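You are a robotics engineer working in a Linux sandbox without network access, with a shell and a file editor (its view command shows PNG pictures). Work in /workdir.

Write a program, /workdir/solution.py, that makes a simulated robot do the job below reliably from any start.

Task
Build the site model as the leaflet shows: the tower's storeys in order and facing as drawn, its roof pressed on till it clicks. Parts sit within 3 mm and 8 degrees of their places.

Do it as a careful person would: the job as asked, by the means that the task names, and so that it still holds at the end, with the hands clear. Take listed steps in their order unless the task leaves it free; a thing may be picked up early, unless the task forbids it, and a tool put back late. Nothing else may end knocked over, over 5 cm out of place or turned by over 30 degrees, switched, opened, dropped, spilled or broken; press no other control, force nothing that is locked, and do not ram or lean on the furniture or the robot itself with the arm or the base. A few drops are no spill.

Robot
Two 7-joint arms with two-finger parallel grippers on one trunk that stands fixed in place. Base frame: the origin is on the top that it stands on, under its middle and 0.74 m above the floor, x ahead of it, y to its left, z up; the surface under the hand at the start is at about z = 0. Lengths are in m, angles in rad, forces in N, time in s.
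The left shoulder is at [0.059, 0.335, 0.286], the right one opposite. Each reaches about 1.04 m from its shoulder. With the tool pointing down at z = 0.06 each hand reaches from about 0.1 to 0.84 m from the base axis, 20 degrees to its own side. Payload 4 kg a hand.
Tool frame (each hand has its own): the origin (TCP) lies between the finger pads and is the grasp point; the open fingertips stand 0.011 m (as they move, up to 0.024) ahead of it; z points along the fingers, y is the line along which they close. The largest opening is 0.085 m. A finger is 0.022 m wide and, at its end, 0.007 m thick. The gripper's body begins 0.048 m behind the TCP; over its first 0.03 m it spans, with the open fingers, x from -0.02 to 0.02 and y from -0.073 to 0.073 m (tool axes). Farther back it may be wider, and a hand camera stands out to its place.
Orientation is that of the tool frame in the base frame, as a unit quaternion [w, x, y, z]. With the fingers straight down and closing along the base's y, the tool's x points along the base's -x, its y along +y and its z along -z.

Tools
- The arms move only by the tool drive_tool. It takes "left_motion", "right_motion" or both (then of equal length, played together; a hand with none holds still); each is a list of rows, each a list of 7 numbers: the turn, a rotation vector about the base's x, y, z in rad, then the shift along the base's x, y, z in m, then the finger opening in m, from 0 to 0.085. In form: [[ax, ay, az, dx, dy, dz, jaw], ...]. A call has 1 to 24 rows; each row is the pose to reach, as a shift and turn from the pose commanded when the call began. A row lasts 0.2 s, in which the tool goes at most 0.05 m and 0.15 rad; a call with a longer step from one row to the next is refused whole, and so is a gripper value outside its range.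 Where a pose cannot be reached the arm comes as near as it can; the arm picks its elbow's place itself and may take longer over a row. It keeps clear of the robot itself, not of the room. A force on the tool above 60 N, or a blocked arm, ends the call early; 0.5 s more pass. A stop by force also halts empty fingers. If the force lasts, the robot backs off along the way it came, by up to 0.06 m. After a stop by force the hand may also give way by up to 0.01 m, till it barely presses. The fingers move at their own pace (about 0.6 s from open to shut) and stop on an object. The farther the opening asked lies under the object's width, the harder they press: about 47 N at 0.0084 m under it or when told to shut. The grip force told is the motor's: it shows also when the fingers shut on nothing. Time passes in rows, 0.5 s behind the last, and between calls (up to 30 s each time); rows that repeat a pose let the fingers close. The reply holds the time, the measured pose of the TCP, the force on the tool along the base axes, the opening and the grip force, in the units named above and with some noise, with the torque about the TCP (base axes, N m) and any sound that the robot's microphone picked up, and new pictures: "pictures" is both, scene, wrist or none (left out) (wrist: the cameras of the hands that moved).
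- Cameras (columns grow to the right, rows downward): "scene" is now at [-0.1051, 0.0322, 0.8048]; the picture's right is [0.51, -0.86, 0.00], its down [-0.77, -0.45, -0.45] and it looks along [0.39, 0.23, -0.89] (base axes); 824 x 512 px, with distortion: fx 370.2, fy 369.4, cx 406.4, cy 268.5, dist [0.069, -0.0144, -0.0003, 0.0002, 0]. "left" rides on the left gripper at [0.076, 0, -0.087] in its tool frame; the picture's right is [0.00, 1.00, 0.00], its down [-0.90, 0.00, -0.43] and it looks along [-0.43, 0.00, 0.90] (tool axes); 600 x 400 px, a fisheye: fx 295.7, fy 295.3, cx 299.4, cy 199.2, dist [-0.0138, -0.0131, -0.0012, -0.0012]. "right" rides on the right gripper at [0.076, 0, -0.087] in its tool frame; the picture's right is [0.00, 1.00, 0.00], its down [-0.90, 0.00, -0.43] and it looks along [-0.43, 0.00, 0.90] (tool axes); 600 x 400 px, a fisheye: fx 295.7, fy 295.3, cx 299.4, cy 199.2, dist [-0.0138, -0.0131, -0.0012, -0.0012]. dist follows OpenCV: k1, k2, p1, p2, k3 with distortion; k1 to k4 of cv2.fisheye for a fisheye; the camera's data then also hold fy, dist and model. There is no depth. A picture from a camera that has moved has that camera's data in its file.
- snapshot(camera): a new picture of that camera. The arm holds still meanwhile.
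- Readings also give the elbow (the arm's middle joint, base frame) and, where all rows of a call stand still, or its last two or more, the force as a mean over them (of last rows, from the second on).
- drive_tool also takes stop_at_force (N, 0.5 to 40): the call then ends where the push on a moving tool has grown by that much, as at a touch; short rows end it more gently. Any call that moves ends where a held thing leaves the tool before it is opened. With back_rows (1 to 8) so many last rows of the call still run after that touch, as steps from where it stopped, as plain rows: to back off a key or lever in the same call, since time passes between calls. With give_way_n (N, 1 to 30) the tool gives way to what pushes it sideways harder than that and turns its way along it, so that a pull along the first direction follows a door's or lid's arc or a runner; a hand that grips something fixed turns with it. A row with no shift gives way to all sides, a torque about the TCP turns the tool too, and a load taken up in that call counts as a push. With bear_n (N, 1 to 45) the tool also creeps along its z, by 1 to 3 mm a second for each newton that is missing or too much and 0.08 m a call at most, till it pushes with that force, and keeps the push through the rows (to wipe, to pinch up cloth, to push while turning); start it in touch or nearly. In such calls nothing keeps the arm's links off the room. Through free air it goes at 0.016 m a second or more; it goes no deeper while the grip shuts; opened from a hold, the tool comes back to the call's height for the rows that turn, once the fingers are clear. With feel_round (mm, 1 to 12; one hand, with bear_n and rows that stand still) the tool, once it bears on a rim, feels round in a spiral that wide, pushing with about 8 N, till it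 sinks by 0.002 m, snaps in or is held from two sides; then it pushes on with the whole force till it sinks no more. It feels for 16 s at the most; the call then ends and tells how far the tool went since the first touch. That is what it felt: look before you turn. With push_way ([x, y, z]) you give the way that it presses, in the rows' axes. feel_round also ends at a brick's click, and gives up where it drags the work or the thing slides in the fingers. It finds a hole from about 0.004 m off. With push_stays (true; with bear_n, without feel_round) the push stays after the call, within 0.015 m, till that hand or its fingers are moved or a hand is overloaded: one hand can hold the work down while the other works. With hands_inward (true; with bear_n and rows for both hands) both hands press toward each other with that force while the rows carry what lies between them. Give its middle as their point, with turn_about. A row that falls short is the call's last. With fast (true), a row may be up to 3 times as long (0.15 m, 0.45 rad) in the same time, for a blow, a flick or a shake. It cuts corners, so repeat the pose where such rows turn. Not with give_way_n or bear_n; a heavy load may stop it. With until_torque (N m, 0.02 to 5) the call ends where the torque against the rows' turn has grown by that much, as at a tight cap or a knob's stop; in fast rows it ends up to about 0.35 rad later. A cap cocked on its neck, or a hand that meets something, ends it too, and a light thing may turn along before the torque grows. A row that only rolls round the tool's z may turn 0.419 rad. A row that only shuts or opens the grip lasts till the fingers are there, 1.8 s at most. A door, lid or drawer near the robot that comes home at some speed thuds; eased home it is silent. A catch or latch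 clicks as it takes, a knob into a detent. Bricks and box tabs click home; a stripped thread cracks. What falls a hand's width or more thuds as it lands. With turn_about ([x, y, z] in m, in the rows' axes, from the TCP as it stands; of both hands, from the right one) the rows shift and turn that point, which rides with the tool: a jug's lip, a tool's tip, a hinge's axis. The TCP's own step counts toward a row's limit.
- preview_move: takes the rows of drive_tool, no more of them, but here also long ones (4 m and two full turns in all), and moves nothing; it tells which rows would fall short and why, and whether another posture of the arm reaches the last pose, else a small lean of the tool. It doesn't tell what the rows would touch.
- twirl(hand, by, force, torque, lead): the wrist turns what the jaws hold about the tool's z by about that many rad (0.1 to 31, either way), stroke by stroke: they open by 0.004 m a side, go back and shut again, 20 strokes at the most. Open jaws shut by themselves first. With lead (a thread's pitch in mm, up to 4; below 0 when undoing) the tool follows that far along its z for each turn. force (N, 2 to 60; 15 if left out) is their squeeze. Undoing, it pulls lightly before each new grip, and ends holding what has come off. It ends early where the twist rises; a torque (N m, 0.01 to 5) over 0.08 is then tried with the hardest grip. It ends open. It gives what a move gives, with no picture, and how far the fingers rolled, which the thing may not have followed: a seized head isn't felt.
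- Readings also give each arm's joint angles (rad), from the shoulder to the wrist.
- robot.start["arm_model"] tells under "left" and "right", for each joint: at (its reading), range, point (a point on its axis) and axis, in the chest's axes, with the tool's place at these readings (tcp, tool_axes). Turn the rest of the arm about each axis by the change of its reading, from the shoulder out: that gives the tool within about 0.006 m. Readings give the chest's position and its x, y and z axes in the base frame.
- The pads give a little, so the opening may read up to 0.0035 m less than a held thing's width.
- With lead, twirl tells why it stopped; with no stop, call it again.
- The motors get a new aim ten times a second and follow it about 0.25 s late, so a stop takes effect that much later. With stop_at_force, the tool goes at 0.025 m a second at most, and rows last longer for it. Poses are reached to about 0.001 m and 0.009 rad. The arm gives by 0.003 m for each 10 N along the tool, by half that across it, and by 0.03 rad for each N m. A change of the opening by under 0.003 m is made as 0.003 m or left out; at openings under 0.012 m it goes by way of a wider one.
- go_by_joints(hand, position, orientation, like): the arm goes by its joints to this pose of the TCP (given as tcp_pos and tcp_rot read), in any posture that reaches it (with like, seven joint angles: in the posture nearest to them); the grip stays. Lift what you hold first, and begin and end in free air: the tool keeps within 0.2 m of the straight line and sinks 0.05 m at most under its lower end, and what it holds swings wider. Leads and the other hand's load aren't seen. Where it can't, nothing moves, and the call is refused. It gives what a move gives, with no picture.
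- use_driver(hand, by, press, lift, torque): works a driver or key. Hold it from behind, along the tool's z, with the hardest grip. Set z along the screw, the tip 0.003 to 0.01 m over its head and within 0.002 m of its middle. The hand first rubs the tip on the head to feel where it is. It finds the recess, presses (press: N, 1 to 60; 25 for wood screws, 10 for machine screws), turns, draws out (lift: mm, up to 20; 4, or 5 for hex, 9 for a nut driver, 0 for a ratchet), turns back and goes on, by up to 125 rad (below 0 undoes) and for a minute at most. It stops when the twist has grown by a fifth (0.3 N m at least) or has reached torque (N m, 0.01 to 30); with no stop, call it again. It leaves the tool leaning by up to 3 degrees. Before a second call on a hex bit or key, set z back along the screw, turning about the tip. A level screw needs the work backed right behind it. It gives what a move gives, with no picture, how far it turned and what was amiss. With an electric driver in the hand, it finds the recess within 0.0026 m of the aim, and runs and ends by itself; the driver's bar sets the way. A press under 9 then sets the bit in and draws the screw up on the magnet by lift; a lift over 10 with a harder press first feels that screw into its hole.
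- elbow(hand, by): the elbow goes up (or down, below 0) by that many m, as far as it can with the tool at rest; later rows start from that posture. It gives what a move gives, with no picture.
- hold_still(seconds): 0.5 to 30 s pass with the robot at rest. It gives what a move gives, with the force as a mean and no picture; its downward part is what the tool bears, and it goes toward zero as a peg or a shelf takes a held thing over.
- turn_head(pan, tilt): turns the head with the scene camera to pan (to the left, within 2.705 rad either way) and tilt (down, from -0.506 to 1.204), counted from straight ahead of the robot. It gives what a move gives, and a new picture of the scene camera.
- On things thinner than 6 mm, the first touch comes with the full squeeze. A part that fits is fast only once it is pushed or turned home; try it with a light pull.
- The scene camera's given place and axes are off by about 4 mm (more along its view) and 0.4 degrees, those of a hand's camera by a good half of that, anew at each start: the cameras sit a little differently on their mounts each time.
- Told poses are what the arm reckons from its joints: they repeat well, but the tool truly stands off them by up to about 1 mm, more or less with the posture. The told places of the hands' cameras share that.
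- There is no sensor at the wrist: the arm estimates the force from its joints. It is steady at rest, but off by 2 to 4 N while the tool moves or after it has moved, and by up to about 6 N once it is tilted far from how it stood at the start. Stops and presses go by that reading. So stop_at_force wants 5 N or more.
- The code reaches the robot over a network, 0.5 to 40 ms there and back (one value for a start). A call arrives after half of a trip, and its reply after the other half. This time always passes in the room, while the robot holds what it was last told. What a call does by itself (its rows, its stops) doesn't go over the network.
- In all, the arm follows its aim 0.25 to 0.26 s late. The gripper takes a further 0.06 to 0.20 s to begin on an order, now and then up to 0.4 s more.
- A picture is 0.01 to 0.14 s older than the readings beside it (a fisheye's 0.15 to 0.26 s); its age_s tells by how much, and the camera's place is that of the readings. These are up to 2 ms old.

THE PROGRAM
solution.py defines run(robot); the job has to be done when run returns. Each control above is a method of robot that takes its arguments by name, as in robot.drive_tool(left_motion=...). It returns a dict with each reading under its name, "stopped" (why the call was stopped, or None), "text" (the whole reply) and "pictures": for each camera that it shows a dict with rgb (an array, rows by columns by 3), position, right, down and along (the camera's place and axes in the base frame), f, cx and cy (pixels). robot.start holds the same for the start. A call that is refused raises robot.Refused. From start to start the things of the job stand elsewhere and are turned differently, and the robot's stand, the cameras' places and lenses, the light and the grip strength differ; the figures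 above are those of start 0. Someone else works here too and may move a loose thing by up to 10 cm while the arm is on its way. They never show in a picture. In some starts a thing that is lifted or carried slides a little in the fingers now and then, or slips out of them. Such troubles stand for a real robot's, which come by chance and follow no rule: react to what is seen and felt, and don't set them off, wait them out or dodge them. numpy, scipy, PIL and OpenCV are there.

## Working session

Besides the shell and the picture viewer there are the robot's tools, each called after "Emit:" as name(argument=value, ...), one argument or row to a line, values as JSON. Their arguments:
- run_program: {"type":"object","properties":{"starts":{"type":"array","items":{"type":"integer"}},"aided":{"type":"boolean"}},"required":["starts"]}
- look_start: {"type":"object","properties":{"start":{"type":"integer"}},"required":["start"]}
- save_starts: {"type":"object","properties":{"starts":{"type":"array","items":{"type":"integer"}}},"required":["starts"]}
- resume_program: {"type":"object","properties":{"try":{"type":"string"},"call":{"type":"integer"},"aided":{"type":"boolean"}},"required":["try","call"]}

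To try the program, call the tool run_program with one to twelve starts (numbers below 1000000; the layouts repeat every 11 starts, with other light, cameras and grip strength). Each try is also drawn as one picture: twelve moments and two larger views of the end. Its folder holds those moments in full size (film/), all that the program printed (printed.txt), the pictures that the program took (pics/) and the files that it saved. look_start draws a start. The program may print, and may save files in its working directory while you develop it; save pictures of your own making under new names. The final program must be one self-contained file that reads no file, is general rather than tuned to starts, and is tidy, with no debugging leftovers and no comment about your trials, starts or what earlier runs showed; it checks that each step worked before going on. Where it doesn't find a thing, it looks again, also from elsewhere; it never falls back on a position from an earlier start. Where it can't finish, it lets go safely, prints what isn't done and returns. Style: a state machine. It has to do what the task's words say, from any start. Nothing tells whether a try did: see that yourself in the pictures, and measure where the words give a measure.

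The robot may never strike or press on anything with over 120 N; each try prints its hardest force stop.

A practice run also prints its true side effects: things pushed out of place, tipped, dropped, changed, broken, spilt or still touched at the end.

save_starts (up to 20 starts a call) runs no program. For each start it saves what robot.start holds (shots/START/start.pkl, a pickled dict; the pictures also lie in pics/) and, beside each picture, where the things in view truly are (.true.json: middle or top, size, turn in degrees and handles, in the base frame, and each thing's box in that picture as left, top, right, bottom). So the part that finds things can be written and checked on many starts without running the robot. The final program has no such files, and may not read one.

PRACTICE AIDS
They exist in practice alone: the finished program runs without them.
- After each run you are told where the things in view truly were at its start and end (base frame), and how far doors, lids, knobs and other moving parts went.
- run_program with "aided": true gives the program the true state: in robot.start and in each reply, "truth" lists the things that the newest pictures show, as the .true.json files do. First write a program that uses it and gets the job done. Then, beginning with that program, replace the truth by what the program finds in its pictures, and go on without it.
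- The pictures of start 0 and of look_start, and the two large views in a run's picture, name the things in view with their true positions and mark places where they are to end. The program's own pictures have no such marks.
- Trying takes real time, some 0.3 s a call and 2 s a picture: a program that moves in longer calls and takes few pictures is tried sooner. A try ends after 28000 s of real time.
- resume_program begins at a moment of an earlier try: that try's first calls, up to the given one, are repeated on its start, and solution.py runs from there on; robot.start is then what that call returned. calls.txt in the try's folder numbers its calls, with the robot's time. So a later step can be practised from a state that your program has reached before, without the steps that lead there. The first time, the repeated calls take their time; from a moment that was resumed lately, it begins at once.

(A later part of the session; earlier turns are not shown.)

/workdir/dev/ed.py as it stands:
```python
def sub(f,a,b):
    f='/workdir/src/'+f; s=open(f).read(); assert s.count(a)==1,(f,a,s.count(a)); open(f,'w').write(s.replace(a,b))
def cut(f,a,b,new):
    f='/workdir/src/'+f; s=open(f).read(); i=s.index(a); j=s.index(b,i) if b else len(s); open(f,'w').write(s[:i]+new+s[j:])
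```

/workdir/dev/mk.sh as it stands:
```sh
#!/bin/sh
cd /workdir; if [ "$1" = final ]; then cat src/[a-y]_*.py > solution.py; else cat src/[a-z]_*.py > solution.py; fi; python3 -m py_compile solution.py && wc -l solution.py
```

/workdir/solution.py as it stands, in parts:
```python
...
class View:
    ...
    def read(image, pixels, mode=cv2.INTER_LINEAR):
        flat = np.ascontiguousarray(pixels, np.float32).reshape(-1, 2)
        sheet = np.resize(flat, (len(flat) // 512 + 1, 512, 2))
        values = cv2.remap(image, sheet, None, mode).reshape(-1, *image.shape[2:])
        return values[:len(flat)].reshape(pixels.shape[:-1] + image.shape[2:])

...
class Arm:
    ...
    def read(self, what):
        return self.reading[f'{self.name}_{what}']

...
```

```bash
cd /workdir; grep -v -E "^\s+(#|feel|~|elbow)" runs/058_start439/debug.txt | grep -v -E "carry_over \(|reach \(|grip \(|^unw" | cut -c1-150 | head -110
```

```text
resumed ['stopped', 'text', 'time', 'left_tcp_pos', 'left_tcp_rot', 'left_contact_force', 'left_torque', 'left_opening', 'left_grip_force', 'left_join
outlook 0 [0.0, np.float64(0.8315568696423559), 0.0]
[239.1] find_bench (cpu 0.5) 
[239.1] survey (cpu 18.2) mount [-0.43  2.98  0.54 -0.08  0.13  0.1 ]
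    yellow [ 281. -415.   48.] yaw 89 tilt 0 m0.00 c0.00
    purple [ 192. -434.   50.] yaw 0 tilt 0 m0.00 c0.00
    pink [ 190. -352.   47.] yaw 89 tilt 0 m0.00 c0.00
    green [ 196. -551.   33.] yaw 9 tilt 0 m0.90 c0.85
    green [ 211. -624.   32.] yaw 9 tilt 0 m0.92 c0.83
    green [ 221. -344.   41.] yaw -172 tilt 89 m0.88 c0.70
    orange [ 371. -176.   19.] yaw 31 tilt 0 m0.66 c0.98
    teal [  35. -114.   12.] yaw -178 tilt 0 m0.65 c0.55
    blue [221. -35.  20.] yaw 27 tilt 0 m0.78 c0.68
    red [317. -26.  25.] yaw 57 tilt 1 m0.90 c0.78
    white [  87. -188.   11.] yaw 122 tilt 0 m0.91 c0.96
    white [ 383. -279.   19.] yaw -64 tilt 0 m0.92 c0.95
[278.5] inspect (cpu 0.9) 
[297.6] choose (cpu 5.4) 
[297.6] examine (cpu 0.4) green [ 221. -344.   41.] up 0.01 m0.78
[314.9] choose (cpu 10.2) 
[314.9] make_room (cpu 0.3) 
nudge: there is no way to take the green part
[314.9] recover (cpu 0.3) lacking []
[331.3] choose (cpu 5.2) 
[331.3] examine (cpu 0.6) green [ 221. -344.   41.] up 0.01 m0.80
[348.1] choose (cpu 10.5) 
[348.1] make_room (cpu 0.2) >>> pink right cost 42.3 w18 tilt 52 STAGE [ 0.29 -0.11  0.01] at [ 190. -352.   47.] up 1.00
grip: the part is not between the fingers
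[367.9] recover (cpu 0.4) lacking []
[378.2] choose (cpu 5.3) 
[378.2] examine (cpu 0.6) green [ 221. -344.   41.] up 0.01 m0.83
[396.5] choose (cpu 10.5) 
[396.5] make_room (cpu 0.2) >>> pink right cost 47.0 w18 tilt 52 STAGE [ 0.29 -0.11  0.01] at [ 190. -352.   47.] up 1.00
grip: the part is not between the fingers
[417.6] recover (cpu 0.4) lacking []
[427.8] choose (cpu 5.4) 
[427.8] examine (cpu 0.6) green [ 221. -344.   41.] up 0.01 m0.84
[445.1] choose (cpu 10.6) 
[445.1] make_room (cpu 0.2) 
nudge: there is no way to take the green part
[445.1] recover (cpu 0.3) lacking []
[462.1] choose (cpu 5.3) 
[462.1] examine (cpu 0.6) green [ 221. -344.   41.] up 0.01 m0.84
[479.7] choose (cpu 10.5) 
[479.7] make_room (cpu 0.2) >>> pink left cost 42.4 w18 tilt 22 STAGE [ 0.29 -0.11  0.01] at [ 190. -352.   47.] up 1.00
grip: the part slipped out of the fingers
[532.5] recover (cpu 0.4) lacking []
[540.8] inspect (cpu 1.0) 
[547.5] choose (cpu 0.5) >>> pink right cost 27.6 w18 tilt 52 direct at [ 191. -354.   46.] up 1.00
grip: the part is not between the fingers
[561.6] recover (cpu 0.4) lacking []
[570.7] choose (cpu 0.6) >>> pink right cost 34.3 w18 tilt 52 direct at [ 190. -352.   47.] up 1.00
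grip: the part is not between the fingers
[583.9] recover (cpu 0.4) lacking []
[594.2] choose (cpu 0.5) >>> pink left cost 10.6 w70 tilt 7 direct at [ 190. -352.   47.] up 1.00
[627.1] choose (cpu 5.2) 
[627.1] examine (cpu 7.8) green [ 219. -336.   42.] up 0.01 m0.81
[649.6] choose (cpu 10.4) 
[649.6] make_room (cpu 0.2) >>> pink left cost 40.9 w18 tilt 22 STAGE [ 0.29 -0.11  0.01] at [ 191. -353.   47.] up 1.00
    SLID inhand [ 0.99  0.17  0.39 -0.04 -2.35 -0.08] m0.96 SLID
[687.0] set_down (cpu 0.6) 
[693.5] choose (cpu 0.6) 
[693.5] examine (cpu 10.1) green [ 217. -329.   39.] up -0.05 m0.91
[706.8] choose (cpu 0.4) >>> green right cost 39.6 w24 tilt -45 STAGE [0.19 0.04 0.  ] at [ 217. -329.   39.] up -0.05
[746.5] set_down (cpu 0.5) 
[752.7] choose (cpu 0.9) >>> pink left cost 7.8 w18 tilt 22 direct at [ 288. -109.   17.] up 1.00
[810.2] choose (cpu 4.5) >>> green left cost 1.8 w24 tilt 29 direct at [187.  41.  24.] up 1.00
[852.8] choose (cpu 6.2) >>> green right cost 3.1 w24 tilt 45 direct at [ 196. -551.   33.] up 1.00
[893.4] choose (cpu 2.0) >>> green right cost 1.4 w24 tilt 37 direct at [ 211. -624.   32.] up 1.00
[925.0] choose (cpu 0.7) >>> orange right cost 3.7 w58 tilt 22 direct at [ 371. -176.   19.] up 1.00
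grip: the part slipped out of the fingers
[936.1] recover (cpu 0.6) lacking []
[942.8] inspect (cpu 2.4) 
[945.5] choose (cpu 0.5) >>> orange right cost 3.9 w58 tilt 22 direct at [ 367. -174.   19.] up 1.00
carry_over: the part slipped out of the fingers
[961.3] recover (cpu 3.5) lacking []
[966.4] inspect (cpu 2.2) 
[972.1] choose (cpu 1.8) 
[972.1] examine (cpu 0.9) orange [ 345. -267.   34.] up -0.80 m0.85
[985.0] choose (cpu 1.9) >>> orange left cost 13.7 w58 tilt -127 STAGE [ 0.31 -0.14  0.04] at [ 345. -267.   34.] up -0.80
[1017.7] set_down (cpu 0.7) 
[1024.1] choose (cpu 0.5) >>> orange left cost 4.8 w58 tilt -37 direct at [ 297. -139.   38.] up 0.01
[1065.5] choose (cpu 0.6) >>> white left cost 4.4 w42 tilt -22 direct at [ 383. -279.   19.] up 1.00
[1098.9] choose (cpu 0.4) >>> teal left cost 2.8 w58 tilt 0 direct at [  35. -114.   12.] up 1.00
[1132.2] choose (cpu 0.3) >>> white left cost 3.8 w42 tilt 0 direct at [  87. -188.   11.] up 1.00
[1167.0] choose (cpu 0.4) >>> blue left cost 2.1 w42 tilt 0 direct at [221. -35.  20.] up 1.00
carry_over: the part slipped out of the fingers
[1181.4] recover (cpu 1.2) lacking []
[1187.3] inspect (cpu 3.1) 
[1190.6] choose (cpu 0.2) >>> blue left cost 2.0 w42 tilt 0 direct at [ 244. -123.   20.] up 1.00
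[1217.2] choose (cpu 0.4) >>> red left cost 3.6 w30 tilt 0 direct at [317. -26.  25.] up 1.00
carry_over: the part slipped out of the fingers
[1232.7] recover (cpu 1.4) lacking []
[1238.3] inspect (cpu 3.1) 
[1242.7] choose (cpu 2.7) 
[1242.7] examine (cpu 2.0) red [ 341. -203.   19.] up -0.59 m0.96
[1255.9] choose (cpu 2.5) >>> red left cost 48.4 w34 tilt -120 STAGE [ 0.26 -0.06  0.02] at [ 341. -203.   19.] up -0.59
[1275.7] set_down (cpu 0.1) 
[1281.9] choose (cpu 3.3) >>> red left cost 13.4 w34 tilt -67 STAGE [ 0.26 -0.05  0.02] at [267. -49.  24.] up 0.01
[1303.9] set_down (cpu 0.1) 
[1309.8] choose (cpu 0.3) >>> red left cost 3.5 w34 tilt 0 direct at [259. -54.  25.] up 1.00
[1335.6] choose (cpu 0.0) 
[1335.6] press (cpu 0.5) 
[1348.5] choose (cpu 0.0) 
[1348.5] inspect (cpu 2.7) 
[1355.3] retreat (cpu 1.1) 
The model is built.
[1366.2] report (cpu 0.0) 
```

```bash
cd /workdir; for d in 059_start434 060_start433; do echo == $d; grep -v -E "^\s+(#|feel|~|elbow)" runs/$d/debug.txt | grep -v -E "carry_over \(|reach \(|grip \(|^unw" | cut -c1-150 | sed -n 14,50p; done
```

```text
== 059_start434
    blue [433. 537.  19.] yaw 44 tilt 0 m0.73 c0.70
    red [380. 636.  23.] yaw 114 tilt 20 m0.90 c0.81
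    white [125. 467.  11.] yaw -70 tilt 0 m0.85 c0.93
    white [342. 472.  20.] yaw -135 tilt 0 m0.81 c0.90
[392.4] inspect (cpu 1.8) 
[400.5] choose (cpu 3.7) 
[400.5] examine (cpu 2.4) green [ 42. 262.  11.] up -0.03 m0.72
[410.9] choose (cpu 3.6) >>> green right cost 17.5 w6 tilt 104 STAGE [0.33 0.11 0.02] at [ 42. 262.  11.] up -0.03
    SLID inhand [-0.42 -0.26  0.25  0.02  2.26  0.05] m0.82 SLID
[462.2] set_down (cpu 0.5) 
[468.4] choose (cpu 3.3) >>> green left cost 5.9 w24 tilt 29 direct at [327.  88.  20.] up 0.01
[551.0] choose (cpu 0.7) >>> orange left cost 4.0 w58 tilt 22 direct at [457. 379.  18.] up 0.98
[590.4] choose (cpu 0.5) >>> white left cost 4.0 w58 tilt 29 direct at [342. 472.  20.] up 1.00
[617.9] choose (cpu 0.4) >>> teal left cost 3.1 w42 tilt 0 direct at [264. 582.  19.] up 1.00
[646.8] choose (cpu 0.3) >>> white left cost 4.6 w42 tilt 37 direct at [125. 467.  11.] up 1.00
[678.2] choose (cpu 0.4) >>> blue left cost 2.5 w42 tilt 0 direct at [433. 537.  19.] up 1.00
[703.0] choose (cpu 0.3) >>> red left cost 4.0 w30 tilt 0 direct at [380. 636.  23.] up 0.94
the red part is not where it was
[706.4] choose (cpu 0.2) >>> red left cost 5.8 w34 tilt 0 direct at [463. 688.  16.] up 1.00
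[732.1] choose (cpu 0.0) 
[732.1] press (cpu 0.5) 
[746.8] choose (cpu 0.0) 
[746.8] inspect (cpu 2.7) 
[748.5] retreat (cpu 0.1) 
The model is built.
[753.9] report (cpu 0.0) 
== 060_start433
    blue [463.  41.  17.] yaw 125 tilt 10 m0.79 c0.74
    red [412. 140.  22.] yaw 177 tilt 24 m0.96 c0.84
    white [ 440. -127.   20.] yaw 3 tilt 4 m0.94 c0.97
    white [  40. -117.   11.] yaw -36 tilt 0 m0.86 c1.01
[451.4] inspect (cpu 2.0) 
[461.4] choose (cpu 3.9) 
[461.4] examine (cpu 0.3) green [ 50. 271.  12.] up 0.00 m0.90
[475.3] choose (cpu 7.6) 
[475.3] make_room (cpu 1.6) >>> teal right cost 33.5 w42 tilt 0 STAGE [0.3  0.06 0.01] at [251.  -6.  20.] up 1.00
[497.9] set_down (cpu 0.1) 
[503.6] choose (cpu 3.6) 
[503.6] examine (cpu 0.3) green [ 50. 271.  12.] up 0.00 m0.90
[512.4] choose (cpu 7.5) 
[512.4] make_room (cpu 0.0) 
retrace right [ 1.39  0.64 -0.15  1.84 -0.71  0.31 -1.86]
retraced [ 1.09  0.69 -0.27  1.85 -0.95  0.39 -1.86]
nudge: the right arm did not get through (it fell short)
[526.6] recover (cpu 0.2) lacking []
[539.7] choose (cpu 3.7) 
[539.7] examine (cpu 0.4) green [ 50. 271.  12.] up 0.00 m0.90
[555.2] choose (cpu 7.6) 
[555.2] make_room (cpu 0.0) 
    nudge right to [ 14. 253.  30.]: False F [0.7, -0.5, -2.8]
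    nudge right to [ 91. 253.  30.]: False F [-1.1, -0.5, -3.3]
[555.2] nudge (cpu 2.2) 
[573.9] recover (cpu 0.8) lacking []
[583.3] choose (cpu 3.8) 
[583.3] examine (cpu 0.6) green [115. 276.  12.] up -0.01 m0.86
[593.6] choose (cpu 7.6) 
[593.6] make_room (cpu 0.0) 
    nudge right to [ 83. 244.  32.]: False F [0.0, 0.5, -2.9]
    nudge right to [150. 283.  32.]: False F [-1.8, -1.9, -3.2]
[593.6] nudge (cpu 5.5) 
[624.3] recover (cpu 0.7) lacking []
[635.7] choose (cpu 4.0) 
[635.7] examine (cpu 0.4) green [166. 305.  12.] up 0.01 m0.93
[647.1] choose (cpu 4.1) >>> green right cost 11.9 w24 tilt -90 STAGE [ 0.21 -0.    0.02] at [166. 305.  12.] up 0.01
```

```bash
cd /workdir; rm -rf backup/src_v3; cp -r src backup/src_v3; sh dev/mk.sh final; cat src/a_geometry.py src/b_kit.py src/c_view.py
```

```text
2356 solution.py
"""Build the site model as its leaflet shows: hall, dome, bridge, trees, the tower's five storeys, and the roof.

The parts and the plate are found by fitting their shapes to the pictures of the hands' cameras. For each part a grip
is chosen that serves both where it lies and at its place; failing that, it is set down on the way and taken anew.
It is aimed over its seat by pictures that show both, lowered by touch, and looked at once more after it is let go.
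The job itself is the state machine Builder, at the end of the file. Lengths are in m unless mm are named.
"""

from functools import cached_property
from copy import copy
from itertools import combinations, product

import cv2
import numpy as np
from scipy.optimize import least_squares
from scipy.spatial import ConvexHull
from scipy.spatial.transform import Rotation

MM = 1e-3
DEG = np.pi / 180
X, Y, Z = np.eye(3)


# ------------------------------------------------------------------ geometry

def turn(vector):
    """Rotation matrix (or matrices) of a rotation vector."""
    return Rotation.from_rotvec(vector).as_matrix()


def turn_vector(matrix):
    return Rotation.from_matrix(matrix).as_rotvec()


def frame(place=(0, 0, 0), axes=np.eye(3)):
    """Homogeneous pose (or poses)."""
    place, axes = np.asarray(place, float), np.asarray(axes, float)
    pose = np.zeros(np.broadcast_shapes(place.shape[:-1], axes.shape[:-2]) + (4, 4))
    pose[..., :3, :3], pose[..., :3, 3], pose[..., 3, 3] = axes, place, 1
    return pose


def inverse(pose):
    back = np.swapaxes(pose[..., :3, :3], -1, -2)
    return frame(-(back @ pose[..., :3, 3:])[..., 0], back)


def carry(pose, points):
    """Points of a body, brought to where the body stands."""
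    points = np.asarray(points, float)
    if points.ndim == 1:
        return pose[..., :3, :3] @ points + pose[..., :3, 3]
    return points @ np.swapaxes(pose[..., :3, :3], -1, -2) + pose[..., None, :3, 3]


def shifted(pose, shift):
    return frame(pose[..., :3, 3] + shift, pose[..., :3, :3])


def nudged(pose, step):
    """The pose after a shift step[:3] and a turn step[3:] about its own origin."""
    return frame(pose[:3, 3] + step[:3], turn(step[3:]) @ pose[:3, :3])


def difference(pose, origin):
    """The step with which nudged() brings origin to pose."""
    return np.r_[pose[:3, 3] - origin[:3, 3], turn_vector(pose[:3, :3] @ origin[:3, :3].T)]


def levelled(pose, z):
    """The pose set level, at the height z."""
    return frame((*pose[:2, 3], z), turn(Z * np.arctan2(pose[1, 0], pose[0, 0])))


def unit(vectors):
    return vectors / (np.linalg.norm(vectors, axis=-1, keepdims=True) + 1e-12)


def spread(shift, angle):
    """Covariance of a pose from its deviations in mm and degrees."""
    return np.diag(np.r_[np.ones(3) * shift * MM, np.ones(3) * angle * DEG] ** 2)


def batches(items, most):
    """The items in batches of about equal size, none over most."""
    return np.array_split(items, len(items) // most + 1)


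def box(xs, ys, zs):
    return np.array([(x, y, z) for x in xs for y in ys for z in zs], float)


def ring(radius, z, centre=(0, 0), sides=32):
    angle = np.arange(sides) * 2 * np.pi / sides
    return np.c_[centre[0] + radius * np.cos(angle), centre[1] + radius * np.sin(angle), np.full(sides, z)]


def lathe(profile, centre=(0, 0), sides=32):
    return np.vstack([ring(radius, z, centre, sides) for radius, z in profile])


def patch(xs, ys, z):
    return np.array([(xs[0], ys[0], z), (xs[1], ys[0], z), (xs[1], ys[1], z), (xs[0], ys[1], z)], float)


def along(start, end, pitch):
    """Evenly spread points between two ends, about pitch apart."""
    count = max(1, int(round(np.linalg.norm(end - start) / pitch)))
    return start + (end - start) * ((np.arange(count) + 0.5) / count)[:, None]


# ------------------------------------------------------------------ the kit

class Shape:
    """A body for the eye: convex solids with flat marks, each given as (colour, points in mm).

    The outline of a mark runs anticlockwise as seen from outside.
    """

    SMOOTH, CREASE, MARK = range(3)

    def __init__(self, solids, marks=(), pitch=2.0):
        self.hulls = [ConvexHull(points * MM) for _, points in solids]
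        self.planes = [np.unique(hull.equations.round(7), axis=0) for hull in self.hulls]
        self.corners = np.vstack([hull.points[hull.vertices] for hull in self.hulls])
        self.low, self.high = self.corners.min(0), self.corners.max(0)
        self.middle = (self.low + self.high) / 2
        self.radius = np.linalg.norm(self.corners - self.middle, axis=1).max()
        marks = [(colour, np.asarray(outline, float) * MM) for colour, outline in marks]
        edges, skin = [], []
        for (colour, _), hull in zip(solids, self.hulls):
            alike = [planes for (other, _), planes in zip(solids, self.planes) if other == colour]
            edges += self._solid_edges(colour, hull, alike, pitch * MM)
            skin += self._solid_skin(colour, hull, marks, 2 * pitch * MM)
        for colour, outline in marks:
            edges += self._mark_edges(colour, outline, pitch * MM)
        (self.edge_at, self.edge_way, self.edge_faces, self.edge_out, self.edge_length,
         self.edge_kind, self.edge_colour) = map(np.array, zip(*edges))
        at, normal, colour = map(np.array, zip(*skin))
        bare = ~self._within(self.planes, at + 0.2 * MM * normal)
        self.skin_at, self.skin_normal, self.skin_colour = at[bare], normal[bare], colour[bare]

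    @staticmethod
    def _within(solids, points):
        return np.any([(points @ planes[:, :3].T + planes[:, 3]).max(1) < 0 for planes in solids], 0)

    def _solid_edges(self, colour, hull, alike, pitch):
        """Points on the solid's edges, save where it lies flush against a solid of the same colour."""
        normals = hull.equations[:, :3]
        for face, (corners, neighbours) in enumerate(zip(hull.simplices, hull.neighbors)):
            for k, other in enumerate(neighbours):
                bend = normals[face] @ normals[other]
                if other < face or bend > 0.99999:
                    continue
                start, end = hull.points[np.delete(corners, k)]
                points = along(start, end, pitch)
                kind = self.CREASE if bend < 0.8 else self.SMOOTH
                beside = 0.3 * MM * (normals[face] - normals[other])
                flush = self._within(alike, points + beside) | self._within(alike, points - beside)
                for point in points[~flush | (abs(bend) >= 0.1)]:
                    yield (point, unit(end - start), normals[[face, other]], unit(normals[face] + normals[other]),
                           np.linalg.norm(end - start) / len(points), kind, colour)

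    def _mark_edges(self, colour, outline, pitch):
        """Points on the outline of a mark, clear of its corners."""
        normal = unit(np.cross(outline[1] - outline[0], outline[2] - outline[1]))
        for start, end in zip(outline, np.roll(outline, -1, 0)):
            way, length = unit(end - start), np.linalg.norm(end - start)
            margin = way * min(0.5 * pitch, 0.25 * length)
            points = along(start + margin, end - margin, pitch)
            for point in points:
                yield point, way, (normal, normal), np.cross(way, normal), length / len(points), self.MARK, colour

    @staticmethod
    def _solid_skin(colour, hull, marks, pitch):
        """Points spread evenly over the solid's faces, each with its normal and colour."""
        corners = hull.points[hull.simplices]
        areas = np.linalg.norm(np.cross(corners[:, 1] - corners[:, 0], corners[:, 2] - corners[:, 0]), axis=1) / 2
        ticks = np.arange(0.5, areas.sum() / pitch ** 2) * pitch ** 2
        face = np.searchsorted(np.cumsum(areas), ticks)
        depth = np.sqrt((np.cumsum(areas)[face] - ticks) / areas[face])[:, None]
        side = (np.arange(len(face)) * 0.618034 % 1)[:, None]
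        a, b, c = corners[face].transpose(1, 0, 2)
        points = a + depth * (b - a + side * (c - b))
        colours = np.full(len(points), colour, object)
        for mark_colour, outline in marks:
            sides = np.roll(outline, -1, 0) - outline
            normal = unit(np.cross(sides[0], sides[1]))
            inside = (np.einsum('nkj,kj->nk', points[:, None] - outline, np.cross(sides, normal)) < 0).all(1)
            colours[inside & (np.abs((points - outline[0]) @ normal) < MM)] = mark_colour
        return zip(points, hull.equations[face, :3], colours)

    def hides(self, eye, points):
        """Which of the points (body frame) lie behind the body as seen from the eye."""
        hidden = np.zeros(len(points), bool)
        for planes in self.planes:
            at_eye = planes[:, :3] @ eye + planes[:, 3] + 0.15 * MM
            at_point = points @ planes[:, :3].T + planes[:, 3] + 0.15 * MM
            crossing = at_eye / (at_eye - at_point + 1e-15)
            enters = np.where((at_eye > 0) & (at_point <= 0), crossing, 0).max(1)
            leaves = np.where((at_eye <= 0) & (at_point > 0), crossing, 1).min(1)
            hidden |= (enters < leaves) & ~((at_eye > 0) & (at_point > 0)).any(1)
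        return hidden


def window(facing, wall, left, right, low, high):
    """A pane in the upright wall that faces the given way (degrees), wall mm from the middle."""
    pane = np.array([(wall, left, low), (wall, right, low), (wall, right, high), (wall, left, high)])
    return 'dark', pane @ turn(Z * facing * DEG).T


def storey_shape(colour, width, hole, terrace):
    """A storey with two rows of windows; its hole for the tower's core lies that far along x, off the terrace."""
    marks = [('hole', patch((hole - 9.35, hole + 9.35), (-7.33, 7.33), 22)),
             ('hole', patch((hole - 9.35, hole + 9.35), (-7.33, 7.33), 0)[::-1])]
    if terrace:
        marks.append(('lime', patch((12, 25.7), (-17.8, 17.8), 22.1)))
    for facing in (0, 90, 180, 270):
        wall, side = (width / 2, 58) if facing % 180 else (29, width)
        middles, half = (np.arange(-3, 4) * 8.0, 3.0) if side == 58 else (np.arange(-2.5, 3) * 6.9, 2.65)
        for middle in middles:
            left, right = np.clip((middle - half, middle + half), 2.1 - side / 2, side / 2 - 2.1)
            marks += [window(facing, wall + 0.1, left, right, *row) for row in ((4.2, 8.8), (13.2, 18))]
    return Shape([(colour, box((-29, 29), (-width / 2, width / 2), (0, 22)))], marks)


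def hall_shape():
    body = np.vstack([box((-29, 29), (-18, 18), (0, 23.1)), box((-29, 29), (0,), (36.6,))])
    return Shape([('yellow', body)], [window(facing, 18.1, k * 10.5 - 3, k * 10.5 + 3, 8.4, 19.7)
                                      for facing in (90, 270) for k in range(-2, 3)])


def dome_shape():
    cap = [(23.5, 19.4), (22.8, 24), (21.4, 28), (18.8, 32), (14.6, 36), (8.1, 39.3), (1.5, 41)]
    return Shape([('white', lathe([(25, 0), (25, 19.4)], sides=48)), ('purple', lathe(cap, sides=40))],
                 [window(facing, 25.1, -2.1, 2.1, 7.6, 16.3) for facing in range(0, 360, 30)])


def bridge_shape():
    arch = [(0, 17), (12, 16.5), (22, 15.1), (30, 13), (35, 9.3), (35, 0)]
    rails = [np.vstack([box((-x, x), ys, (z,)) for x, z in arch]) for ys in ((-9, -6.5), (6.5, 9))]
    holes = [('hole', outline) for x in (-24.1, 24.1)
             for outline in (ring(2.8, 7, (x, 0), 12), ring(2.8, 0, (x, 0), 12)[::-1])]
    return Shape([('pink', solid) for solid in (box((-35, 35), (-6.5, 6.5), (0, 7)), *rails)], holes, pitch=1.6)


def tree_shape():
    trunk = [(2.3, 0), (2.85, 0.8), (2.85, 18.4)]
    crown = [(4, 18.4), (11.75, 24.1), (11.75, 35.6), (7.8, 44.1), (1.8, 48)]
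    return Shape([('brown', lathe(trunk, sides=24)), ('green', lathe(crown, sides=24))], pitch=1.2)


ROOF_TOP = 15


def roof_shape():
    return Shape([('red', box((-17, 17), (-15, 15), (0, ROOF_TOP))),
                  ('white', lathe([(1.8, ROOF_TOP), (1, 34)], sides=12))], pitch=1.5)


# Places on the plate, in mm from the middle of its top; x runs along the river.
CORE, CORE_TOP = (22.0, 57.25), 117.3
HALL_SEAT, DOME_RING, SEAT_TOP = (45.9, -66.5), (-43.4, -85.4), 6.0
ABUTMENTS, ABUTMENT_TOP, PEG_TOP = ((-45.5, -28.1), (-45.5, 20.15)), 8.9, 15.7
SOCKETS, SOCKET_TOP = ((-5.15, -40.3), (-56.6, 58.35), (-56.6, 100.6)), 8.3
PLATE_SIZE, BOARD_SIZE = (160, 240, 20.2), (250, 660, 8)
PLATE_TOP = (PLATE_SIZE[2] + BOARD_SIZE[2]) * MM


def plate_shape():
    core = np.vstack([box((-7, 7), (-9, 9), (0, CORE_TOP - 3)), box((-5.4, 5.4), (-7.4, 7.4), (CORE_TOP,))])
    solids = [('white', box((-80, 80), (-120, 120), (-0.2, 0))), ('grey', core + (*CORE, 0))]
    solids += [('white', lathe([(7.1, 0), (7.1, SOCKET_TOP)], at, 20)) for at in SOCKETS]
    solids += [('white', box((-9, 9), (-6, 6), (0, ABUTMENT_TOP)) + (*at, 0)) for at in ABUTMENTS]
    marks = [('river', patch((-80, 80), (-14, 6), 0)), ('dark', patch((-27.2, -16), (9.4, 120), 0)),
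             ('lime', patch((-75, 9.6), (-115, -21.45), 0)), ('lime', patch((-75, -34.9), (33.4, 115), 0))]
    marks += [('dark', ring(3.33, SOCKET_TOP, at, 12)) for at in SOCKETS]
    return Shape(solids, marks, pitch=3.0)


def board_shape():
    return Shape([('board', box((-125, 125), (-330, 330), (-8, 0)))], pitch=8.0)


# ------------------------------------------------------------------ pictures

# Hue in degrees, its leeway, and the least saturation of each paint.
PAINTS = {'orange': (20, 10, 0.45), 'yellow': (43, 10, 0.45), 'lime': (97, 17, 0.2), 'green': (130, 14, 0.38),
          'board': (153, 15, 0.2), 'teal': (183, 14, 0.35), 'river': (205, 10, 0.25), 'blue': (223, 14, 0.35),
          'purple': (263, 20, 0.25), 'pink': (343, 9, 0.4), 'red': (359, 9, 0.4), 'brown': (22, 18, 0.22)}


def ramp(value, low, high):
    return np.clip((value - low) / (high - low), 0, 1)


class View:
    """One picture with its camera; mount is how the camera truly sits, against the pose that it tells."""

    def __init__(self, picture, mount=np.eye(4), hand=None):
        self.lens = picture
        axes = np.array([picture['right'], picture['down'], picture['along']]).T
        self.told = frame(picture['position'], Rotation.from_matrix(axes).as_matrix())
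        self.remount(mount)
        self.rgb = np.asarray(picture['rgb'], np.float32)[..., :3] / 255
        self.blockers = [hand] if hand else []
        self._balance()

    def remount(self, mount):
        self.pose = self.told @ mount
        self.eye = self.pose[:3, 3]
        self.maps = {}

    def without(self, bodies):
        """The same picture, with these bodies blanked out like the hand."""
        if not bodies:
            return self
        view = copy(self)
        view.blockers, view.maps = self.blockers + bodies, {}
        return view

    def _balance(self):
        """Take the colour cast from the bright, nearly grey pixels."""
        pixels = cv2.blur(self.rgb, (3, 3))[::4, ::4].reshape(-1, 3)
        top, least = pixels.max(1), pixels.min(1)
        grey = (least > 0.7 * top) & (top > 0.5 * np.percentile(top, 97)) & (top < 0.97)
        white = np.median(pixels[grey], axis=0) if grey.sum() > 100 else np.full(3, 0.7)
        self.white = float(white.mean())
        smooth = cv2.GaussianBlur(self.rgb * (self.white / white).astype(np.float32), (0, 0), 0.9)
        self.hue, self.saturation, self.value = cv2.split(cv2.cvtColor(smooth, cv2.COLOR_RGB2HSV))
        self.light = smooth.mean(2) / self.white

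    def project(self, points, widest=1.0):
        """The pixels at which points appear; far outside the picture for those that the lens does not take in."""
        local = (np.asarray(points) - self.eye) @ self.pose[:3, :3]
        k = self.lens['dist']
        if self.lens['model'] == 'fisheye':
            off = np.hypot(local[..., 0], local[..., 1]) + 1e-12
            angle = np.arctan2(off, local[..., 2])
            scale = angle * np.polyval([k[3], k[2], k[1], k[0], 1], angle ** 2) / off
            x, y, seen = local[..., 0] * scale, local[..., 1] * scale, angle < widest
        else:
            depth = np.maximum(local[..., 2], 1e-6)
            x, y = local[..., 0] / depth, local[..., 1] / depth
            r2 = np.minimum(x * x + y * y, 4)
            scale = np.polyval([k[4], k[1], k[0], 1], r2)
            x, y, seen = (x * scale + 2 * k[2] * x * y + k[3] * (r2 + 2 * x * x),
                          y * scale + 2 * k[3] * x * y + k[2] * (r2 + 2 * y * y), r2 < 2.5)
        pixels = np.stack([self.lens['f'] * x + self.lens['cx'], self.lens['fy'] * y + self.lens['cy']], -1)
        return np.where(seen[..., None], pixels, -1e4).astype(np.float32)

    def inside(self, pixels, border=3):
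        rows, columns = self.hue.shape
        return ((pixels > border) & (pixels < (columns - 1 - border, rows - 1 - border))).all(-1)

    @staticmethod
    def read(image, pixels, mode=cv2.INTER_LINEAR):
        flat = np.ascontiguousarray(pixels, np.float32).reshape(-1, 2)
        sheet = np.resize(flat, (len(flat) // 512 + 1, 512, 2))
        values = cv2.remap(image, sheet, None, mode).reshape(-1, *image.shape[2:])
        return values[:len(flat)].reshape(pixels.shape[:-1] + image.shape[2:])

    def paint(self, colour):
        """For each pixel, from 0 to 1, how much it looks like that colour."""
        if colour not in self.maps:
            if colour in PAINTS:
                hue, leeway, least = PAINTS[colour]
                off = np.abs((self.hue - hue + 180) % 360 - 180)
                image = (ramp(off, 1.4 * leeway, 0.7 * leeway) * ramp(self.saturation, 0.7 * least, 1.1 * least)
                         * ramp(self.value, 0.04, 0.1))
            elif colour == 'white':
                image = ramp(self.saturation, 0.35, 0.2) * ramp(self.light, 0.25, 0.45)
            elif colour == 'grey':
                image = ramp(self.saturation, 0.3, 0.15) * ramp(self.light, 1.0, 0.8)
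            else:
                image = ramp(self.light / (cv2.blur(self.light, (21, 21)) + 0.02), 0.85, 0.6)
            self.maps[colour] = image.astype(np.float32)
        return self.maps[colour]

    def free(self):
        """1 where the picture shows the room, 0 where it shows the hand."""
        if 'free' not in self.maps:
            mask = np.ones(self.hue.shape, np.float32)
            for shape, pose in self.blockers:
                for hull in shape.hulls:
                    pixels = self.project(carry(pose, hull.points[hull.vertices]), widest=1.6)
                    pixels = pixels[pixels[:, 0] > -5e3]
                    if len(pixels) > 2:
                        cv2.fillConvexPoly(mask, cv2.convexHull(pixels.astype(np.int32)), 0)
            self.maps['free'] = cv2.erode(mask, np.ones((5, 5)))
        return self.maps['free']

    def evidence(self, colour):
        """For each pixel, how much it speaks for (above 0) or against a surface of that colour lying there."""
        if (colour, 'evidence') not in self.maps:
            gain, doubt = {'white': (0.75, 0.6), 'grey': (0.5, 0.4), 'dark': (1.4, 0.3), 'hole': (1.2, 0.2),
                           'brown': (1.2, 0.3), 'lime': (3, 1)}.get(colour, (2, 1))
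            self.maps[colour, 'evidence'] = (gain * self.paint(colour) - doubt) * self.free()
        return self.maps[colour, 'evidence']

    def blocked(self, points, others=()):
        """Which points lie behind the hand or behind the other bodies, given as (shape, pose)."""
        hidden = np.zeros(len(points), bool)
        for shape, pose in [*self.blockers, *others]:
            back = inverse(pose)
            eye, local = carry(back, self.eye), carry(back, points)
            near = np.linalg.norm(np.cross(unit(local - eye), shape.middle - eye), axis=1) < shape.radius
            if near.any():
                hidden[near] |= shape.hides(eye, local[near])
        return hidden
```

```bash
cd /workdir; cat src/j_drive.py src/i_find.py; grep -n -i -E "truth|debug|pickle|open\(|trial|TODO|start [0-9]" solution.py
```

```text
# ------------------------------------------------------------------ driving an arm

class Trouble(Exception):
    """A step did not go as planned."""


class Slipped(Trouble):
    """The part has left the fingers."""


class HeldUp(Trouble):
    """An arm did not get to the end of its way."""


class Arm:
    """One arm with its hand and camera. Moves are given as poses of the tool in the base frame.

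    The joints move in small steps, so the tool stands a little off its aim, differently after each call.
    Rows are therefore counted from base, the mean of what the last short moves have shown.
    """

    def __init__(self, robot, name):
        self.robot, self.name, self.reading = robot, name, robot.start
        self.chain = Chain(robot.start['arm_model'][name], np.array(robot.start['chest position']))
        self.jaw = min(self.opening, WIDEST)
        self.mount, self.calibrated = np.eye(4), False
        self.held, self.shunned, self.snapped = None, [], False
        self.base, self.samples = self.tool, 1
        self.trail = [self.tool]  # the corners of its last ways, newest first

    def read(self, what):
        return self.reading[f'{self.name}_{what}']

    @property
    def tool(self):
        return frame(self.read('tcp_pos'), Rotation.from_quat(np.roll(self.read('tcp_rot'), -1)).as_matrix())

    @property
    def angles(self):
        return np.array(self.read('joint angles'))

    @property
    def opening(self):
        return self.read('opening')

    def holds(self, width):
        """Whether the fingers press on something of about that width."""
        return -4 * MM < self.opening - width < 3 * MM and self.read('grip_force') > 5

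    def off(self, pose):
        """How far the TCP is from a pose."""
        return np.linalg.norm((pose - self.tool)[:3, 3])

    def view(self, picture):
        return View(picture, self.mount, (hand_shape(min(self.opening, WIDEST)), self.tool))

    def look(self):
        return self.view(self.robot.snapshot(camera=self.name)['pictures'][self.name])

    def play(self, poses, **options):
        """One call of drive_tool through the poses. Tells why it stopped early, if it did."""
        rows = [[*map(float, np.roll(difference(pose, self.base), 3)), float(self.jaw)] for pose in poses]
        short = self.off(poses[-1]) < 0.03
        self.reading = self.robot.drive_tool(**{f'{self.name}_motion': rows}, **options)
        stopped = self.reading['stopped']
        self.samples = min(self.samples + 1, 4) if short and not stopped and self.off(poses[-1]) < 1.5 * MM else 1
        self.base = nudged(poses[-1], difference(self.tool, poses[-1]) / self.samples)
        self.snapped |= any(sound in str(self.reading.get('heard')) for sound in ('snap', 'click'))
        if self.held and stopped and 'left the tool' in stopped:
            raise Slipped('the part slipped out of the fingers')
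        return stopped

    def rows(self, legs, step):
        """The legs of a way, cut into rows no longer than step, with a pause at each corner."""
        rows, last = [], self.tool
        for leg in legs:
            leg = np.concatenate([line(a, b, step / 4) for a, b in zip([last, *leg], leg)])
            count = len(rows)
            for pose, following in zip(leg, leg[1:]):
                change = difference(following, last)
                if np.linalg.norm(change[:3]) > step or np.linalg.norm(change[3:]) > 0.14:
                    rows.append(pose)
                    last = pose
            last = leg[-1]
            rows += [last] * (1 + (len(rows) > count))
        return rows

    def follow(self, legs, step=0.04):
        """Move through free air along the legs, each a row of poses, and come to rest."""
        rows = self.rows(legs, step) + [legs[-1][-1]]
        for k, batch in enumerate(batches(rows, 16)):
            if k:
                self.raise_elbow()
            stopped = self.play([*self.rows([batch[:1]], step)[:-1], *batch])
            miss = difference(batch[-1], self.tool)
            if stopped or np.linalg.norm(miss[:3]) > 8 * MM or np.linalg.norm(miss[3:]) > 4 * DEG:
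                raise HeldUp(f'the {self.name} arm did not get through ({stopped or "it fell short"})')

    def retrace(self, legs):
        """Go back to the start of a way, from wherever on it the tool stands."""
        gaps = [np.linalg.norm((leg - self.tool) * (1, 1, 1, 4), axis=(1, 2)) for leg in legs]
        last = np.argmin([gap.min() for gap in gaps])
        passed = [*legs[:last], legs[last][:np.argmin(gaps[last]) + 1]]
        self.follow([leg[::-1] for leg in reversed(passed)], 0.03)

    def go(self, goal, step=0.02):
        self.follow([goal[None]], step)

    def rise(self, height):
        """Straight up, as far as the arm can."""
        if height > 0:
            self.play(line(self.tool, shifted(self.tool, Z * height), 0.012))

    def feel(self, goal, force, step=0.005):
        """Move straight to the goal, but stop at a touch and ease off. Tells whether it touched."""
        way = line(self.tool, goal, max(step, self.off(goal) / 21))[1:]
        if self.play(way[-24:], stop_at_force=force):
            return True
        pressing = self.off(goal) > 2 * MM
        if pressing:
            self.play([shifted(self.tool, np.clip((self.tool - goal)[:3, 3], -6 * MM, 6 * MM))] * 2)
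        return pressing

    def raise_elbow(self):
        """The elbow wanders as the arm moves: bring it back up, where the plans have it."""
        planned = self.chain.solve(self.tool[None])[0][0]
        if abs(self.angles[2]) > 0.35 and planned[1] * np.sign(self.angles[1]) > 0.12:
            self.reading = self.robot.elbow(hand=self.name, by=0.3)
            self.base, self.samples = self.tool, 1

    def unwind(self):
        """Go up, and from there by the joints into a posture that lies well within their ranges."""
        self.rise(min(0.36 - self.tool[2, 3], 0.27))
        goal = frame(self.chain.foot + (0.3, 0, 0.45), turn(X * np.pi))
        self.reading = self.robot.go_by_joints(
            hand=self.name, position=goal[:3, 3].tolist(), like=self.chain.solve(goal[None])[0][0].tolist(),
            orientation=np.roll(Rotation.from_matrix(goal[:3, :3]).as_quat(), 1).tolist())
        self.base, self.samples = self.tool, 1

    def set_jaw(self, opening):
        self.jaw = float(np.clip(opening, 0, WIDEST))
        self.play([self.base] * 2)


# ------------------------------------------------------------------ finding things

def spots(views, colour, xs, ys, z, size):
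    """Places on a level at which the views show a patch of a colour, the clearest first."""
    cell = 0.004
    grid = np.stack(np.meshgrid(np.arange(*xs, cell), np.arange(*ys, cell), [z], indexing='ij'), -1)[:, :, 0]
    shares = [view.read(view.paint(colour) * view.free(), view.project(grid)) for view in views]
    shares = np.sort([cv2.GaussianBlur(share, (0, 0), 0.3 * size / cell) for share in shares], axis=0)[::-1][:3]
    share = shares.mean(0).astype(np.float32)
    reach = int(size / cell) | 1
    peaks = (share == cv2.dilate(share, np.ones((reach, reach)))) & (shares[0] > 0.2)
    return grid[peaks][np.argsort(-share[peaks])]


def best_fits(views, shape, poses, covs, others, count):
    """Fit the shape from the few poses whose colours agree best with the views and that are not alike."""
    agreed = np.concatenate([fill(views, shape, batch)[0] for batch in batches(poses, 200)])
    fits, open_ = [], agreed > 0.6 * agreed.max()
    while open_.any() and len(fits) < count:
        k = np.argmax(np.where(open_, agreed, -np.inf))
        fits.append(rated_fit(views, shape, Estimate(poses[k], covs[k]), others))
        open_ &= ((np.linalg.norm(poses[:, :3, :3] - poses[k, :3, :3], axis=(1, 2)) > 0.25)
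                  | (np.abs(poses[:, 2, 3] - poses[k, 2, 3]) > 4 * MM))
    return fits


def rated_fit(views, shape, prior, others):
    """A fit, with how well its colours agree with the views."""
    estimate = fit(views, shape, prior, others)
    agreed, possible = fill(views, shape, estimate.pose[None], others)
    estimate.agreed, estimate.colour = agreed[0], agreed[0] / max(possible[0], 1e-9)
    return estimate


def best_of(fits):
    """The fit that explains the most colour and has its edges in the right places; in doubt, an upright one."""
    fits = [estimate for estimate in fits if estimate.support > 8]
    most = max([estimate.agreed for estimate in fits] + [1e-9])
    return max(fits, key=lambda each: each.match + 0.6 * each.agreed / most + 0.15 * each.upright, default=None)


def find_plate(views, shape, others=()):
    """The plate, wherever the views show it, or None."""
    fits = []
    for spot in spots(views, 'river', (-0.1, 0.8), (-0.8, 0.8), PLATE_TOP, 0.1)[:5]:
        bearings = turn(np.arange(0, 360, 10)[:, None] * DEG * Z)
        offsets = box(np.arange(-60, 61, 10), (-6, 4, 14), (0,)) * MM
        poses = frame(spot + offsets @ np.swapaxes(bearings, 1, 2), bearings[:, None]).reshape(-1, 4, 4)
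        covs = np.broadcast_to(spread((8, 8, 4), (0.7, 0.7, 4)), (len(poses), 6, 6))
        fits += best_fits(views, shape, poses, covs, others, count=1)
    best = best_of(fits)
    return best if best and best.match > 0.3 and best.colour > 0.3 and best.support > 30 else None


class Bench:
    """The table with the board and the plate on it, and what stands around them.

    The leaflets lean behind the board; feet tells for each strip of them how far off they stand.
    """

    LEAN = 28 * DEG
    STRIPS = np.arange(-0.5, 0.51, 0.1)

    def __init__(self, plate):
        self.plate = plate
        self.board = plate.pose @ frame(np.array([37, 0, -PLATE_SIZE[2]]) * MM)
        self.feet = np.full(len(self.STRIPS), BOARD_SIZE[0] / 2 * MM + 0.025)

    @property
    def table(self):
        return self.board[2, 3] - BOARD_SIZE[2] * MM

    def _leaflet_frames(self, feet, strip):
        places = np.stack(np.broadcast_arrays(feet, strip, -BOARD_SIZE[2] * MM), 1)
        return self.board @ frame(places, turn(Y * self.LEAN))

    def off_plate(self, points):
        """How far points lie beyond the plate's edge, as seen from above."""
        return (np.abs(carry(inverse(self.plate.pose), points)[..., :2]) - np.array(PLATE_SIZE[:2]) / 2 * MM).max(-1)

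    def off_board(self, points):
        """How far points lie beyond the board's edges, along its x and y."""
        return np.abs(carry(inverse(self.board), points)[..., :2]) - np.array(BOARD_SIZE[:2]) / 2 * MM

    def measure(self, views, others):
        """Find the board and the leaflets in the views."""
        self.board = fit(views, board_shape(), Estimate(self.board, spread((8, 8, 0.3), (0.05, 0.05, 2))), others).pose
        self._measure_leaflets(views)

    def _measure_leaflets(self, views):
        """Find, strip by strip, at which distance the print on the leaning leaflets agrees between the views."""
        feet = BOARD_SIZE[0] / 2 * MM + np.arange(0.01, 0.16, 0.002)
        sheet = box((0,), np.linspace(-0.05, 0.05, 26), np.linspace(0.01, 0.17, 36))
        prints = [cv2.GaussianBlur(view.rgb.min(2), (0, 0), 1.5) - cv2.GaussianBlur(view.rgb.min(2), (0, 0), 8)
                  for view in views]
        found = np.full(len(self.STRIPS), np.inf)
        for k, strip in enumerate(self.STRIPS):
            points = carry(self._leaflet_frames(feet, strip), sheet)
            pixels = [view.project(points) for view in views]
            seen = [view.read(view.free(), at) for view, at in zip(views, pixels)]
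            ink = [view.read(image, at) for view, image, at in zip(views, prints, pixels)]
            agreement, weight = np.zeros(len(feet)), 0.0
            for a, b in combinations(range(len(views)), 2):
                both = seen[a] * seen[b]
                if both.mean() > 0.3:
                    agreement += both.mean() * (both * ink[a] * ink[b]).sum(1) / np.sqrt(
                        (both * ink[a] ** 2).sum(1) * (both * ink[b] ** 2).sum(1) + 1e-6)
                    weight += both.mean()
            if weight and agreement.max() / weight > 0.4:
                found[k] = feet[np.argmax(agreement)]
        if np.isfinite(found).any():
            self.feet = np.where(np.isfinite(found), found, found.min())

    def open_ground(self, point):
        """Whether a part could lie there: not in a leaflet's picture, nor beyond the trays."""
        x, y, _ = carry(inverse(self.board), point)
        return abs(y) < 0.56 and x < self.feet[np.argmin(np.abs(self.STRIPS - y))]

    def supports(self, point):
        """What a part near a point may rest on: (its lean, the height of its lowest point, whether that is sure)."""
        level = np.eye(3)
        on_plate, beyond, local = self.off_plate(point), self.off_board(point), carry(inverse(self.board), point)
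        options = [(level, self.plate.pose[2, 3] + 3 * MM, False)] if on_plate < 0.012 else []
        if on_plate > -0.02 and beyond.max() < 0.015:
            options.append((level, self.board[2, 3], True))
        if on_plate > -0.02 and beyond.max() > -0.015:
            options.append((level, self.table, True))
        for k in np.flatnonzero((beyond > -0.015) & (beyond.max() < 0.045) & (on_plate > -0.02)):
            edge = np.cross(Z, self.board[:3, k] * np.sign(local[k]))
            options += [(turn(edge * lean * DEG), self.table, False) for lean in (11, 22)]
        return options

    def sunk(self, points):
        """How deep a body, given by points on its edges, lies in table, board or plate; below 0 it floats."""
        if self.off_plate(points.mean(0)) < 0:
            return self.plate.pose[2, 3] - points[self.off_plate(points) < 0, 2].min(initial=np.inf)
        in_board = np.minimum(self.board[2, 3] - points[:, 2], -self.off_board(points).max(1))
        return np.maximum(self.table - points[:, 2], in_board).max()

    def small_blocks(self):
        """First the table and the board, then what is fixed on the board, and the plate."""
        blocks = (Blocks.of((-900, 900), (-1200, 1200), (-100, -BOARD_SIZE[2]))
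                  + Blocks.of((-125, 125), (-330, 330), (-BOARD_SIZE[2], 0)))
        for y in (-165, -220, -275):
            blocks += Blocks.of((-105, -90), (y - 8, y + 8), (0, 9.5))
        return blocks.at(self.board) + plate_blocks().at(self.plate.pose)

    def large_blocks(self):
        """The leaflets, the trays and the side walls."""
        blocks = Blocks.of((-7, 60), (-55, 55), (-30, 312)).at(self._leaflet_frames(self.feet, self.STRIPS))
        for side in (-1, 1):
            blocks += Blocks.of((-10, 400), (side * 490, side * 760), (-20, 62), 0, self.board)
            blocks += Blocks.of((-600, 600), (side * 765, side * 900), (-20, 1500), 0, self.board)
        return blocks


def find_part(views, kind, spot, bench, others, guesses=(), aside=0.0):
    """The part of a kind that the views show near a spot, or None.

    Guesses are estimates to try as well; aside is how far the spot lies from the part's middle, along the part's x.
    """
    fits = [rated_fit(views, kind.shape, guess, others) for guess in guesses]
    offsets = box(np.arange(-15, 16, 5), np.arange(-15, 16, 5), (0,)) * MM
    for rests in (kind.rests[:1], kind.rests[1:]):
        poses, covs = [], []
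        for rest, (lean, floor, sure) in product(rests, bench.supports(spot)):
            upright = rest[2, 2] > 0.99
            if upright and not kind.steady and lean[2, 2] < 1:
                continue
            bearings = np.arange(0, 360 / len(kind.twins) if upright else 360, 10 if upright else 15)
            axes = lean @ turn(bearings[:, None] * DEG * Z) @ rest
            middles = spot + offsets - aside * axes[:, None, :, 0]
            possible = (bench.off_plate(middles) > 6 * MM) | (floor > bench.plate.pose[2, 3])
            poses.append(kind.lying(axes[:, None], middles[..., 0], middles[..., 1], floor)[possible])
            cov = spread((4, 4, 1), (1, 1, 7)) if sure and upright else spread((4, 4, 3), (7, 7, 8))
            covs.append(np.broadcast_to(cov, (len(poses[-1]), 6, 6)))
        fits += best_fits(views, kind.shape, np.concatenate(poses), np.concatenate(covs), others, count=5)
        best = best_of(fits)
        if best and best.match > 0.66 and best.colour > 0.55:
            break
    else:
        starts = [best_of([each for each in fits if each.upright == upright]) for upright in (True, False)]
        leaning = best_of([propped(views, kind, start, bench, others) for start in starts if start])
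        best = leaning if best and leaning.match > best.match + 0.1 else best
    best = best and settled(views, kind.shape, best, bench, others)
    if best is None or best.match < 0.42 or best.support < 8:
        return None
    return best if best.colour > (0.05 if best.match > 0.6 and best.support > 20 else 0.3) else None


def propped(views, kind, best, bench, others):
    """A part that fits poorly at rest may lean on something: the best fit after trying it tilted all ways."""
    random, count = np.random.default_rng(0), 1200
    for least in (0.25, 0.4, 0.5):
        if not least < best.match < 0.8 or best.colour < 0.4:
            break
        middle = carry(best.pose, kind.shape.middle)
        floors = random.choice([floor for _, floor, _ in bench.supports(middle)], count)
        axes = turn(random.normal(0, (18, 18, 10), (count, 3)) * DEG) @ best.pose[:3, :3]
        poses = kind.lying(axes, *random.normal(middle[:2], 5 * MM, (count, 2)).T, floors)
        covs = np.broadcast_to(spread((4, 4, 3), 7), (count, 6, 6))
        best = best_of([best] + best_fits(views, kind.shape, poses, covs, others, count=6))
    return best


def settled(views, shape, estimate, bench, others):
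    """One picture tells distance poorly: let the part rest on its support, if that fits about as well."""
    middle, sunk = carry(estimate.pose, shape.middle), bench.sunk(carry(estimate.pose, shape.edge_at))
    if abs(sunk) < MM or bench.off_plate(middle) < 5 * MM and sunk < 4 * MM:
        return estimate
    sight = unit(middle - views[0].eye)
    resting = Estimate(shifted(estimate.pose, sight * sunk / min(sight[2], -0.5)), spread((2, 2, 0.3), (1, 1, 3)))
    again = rated_fit(views, shape, resting, others)
    return again if again.match > estimate.match - 0.15 or sunk > 4 * MM else estimate
```

```bash
cd /workdir; python3 - <<'EOF'
exec(open('dev/ed.py').read())
sub('a_geometry.py', "from functools import cached_property\nfrom copy import copy\n", "from copy import copy\nfrom functools import cached_property\n")
EOF
sh dev/mk.sh final; python3 dev/lint.py; cp solution.py backup/final_v2.py; md5sum solution.py
```

```text
2356 solution.py
never read: ['_']
no docstring: ['bridge_shape', 'plate_shape', 'storey', 'passable']
26043a0c65d023f599a6f5b0691fc19e  solution.py
```

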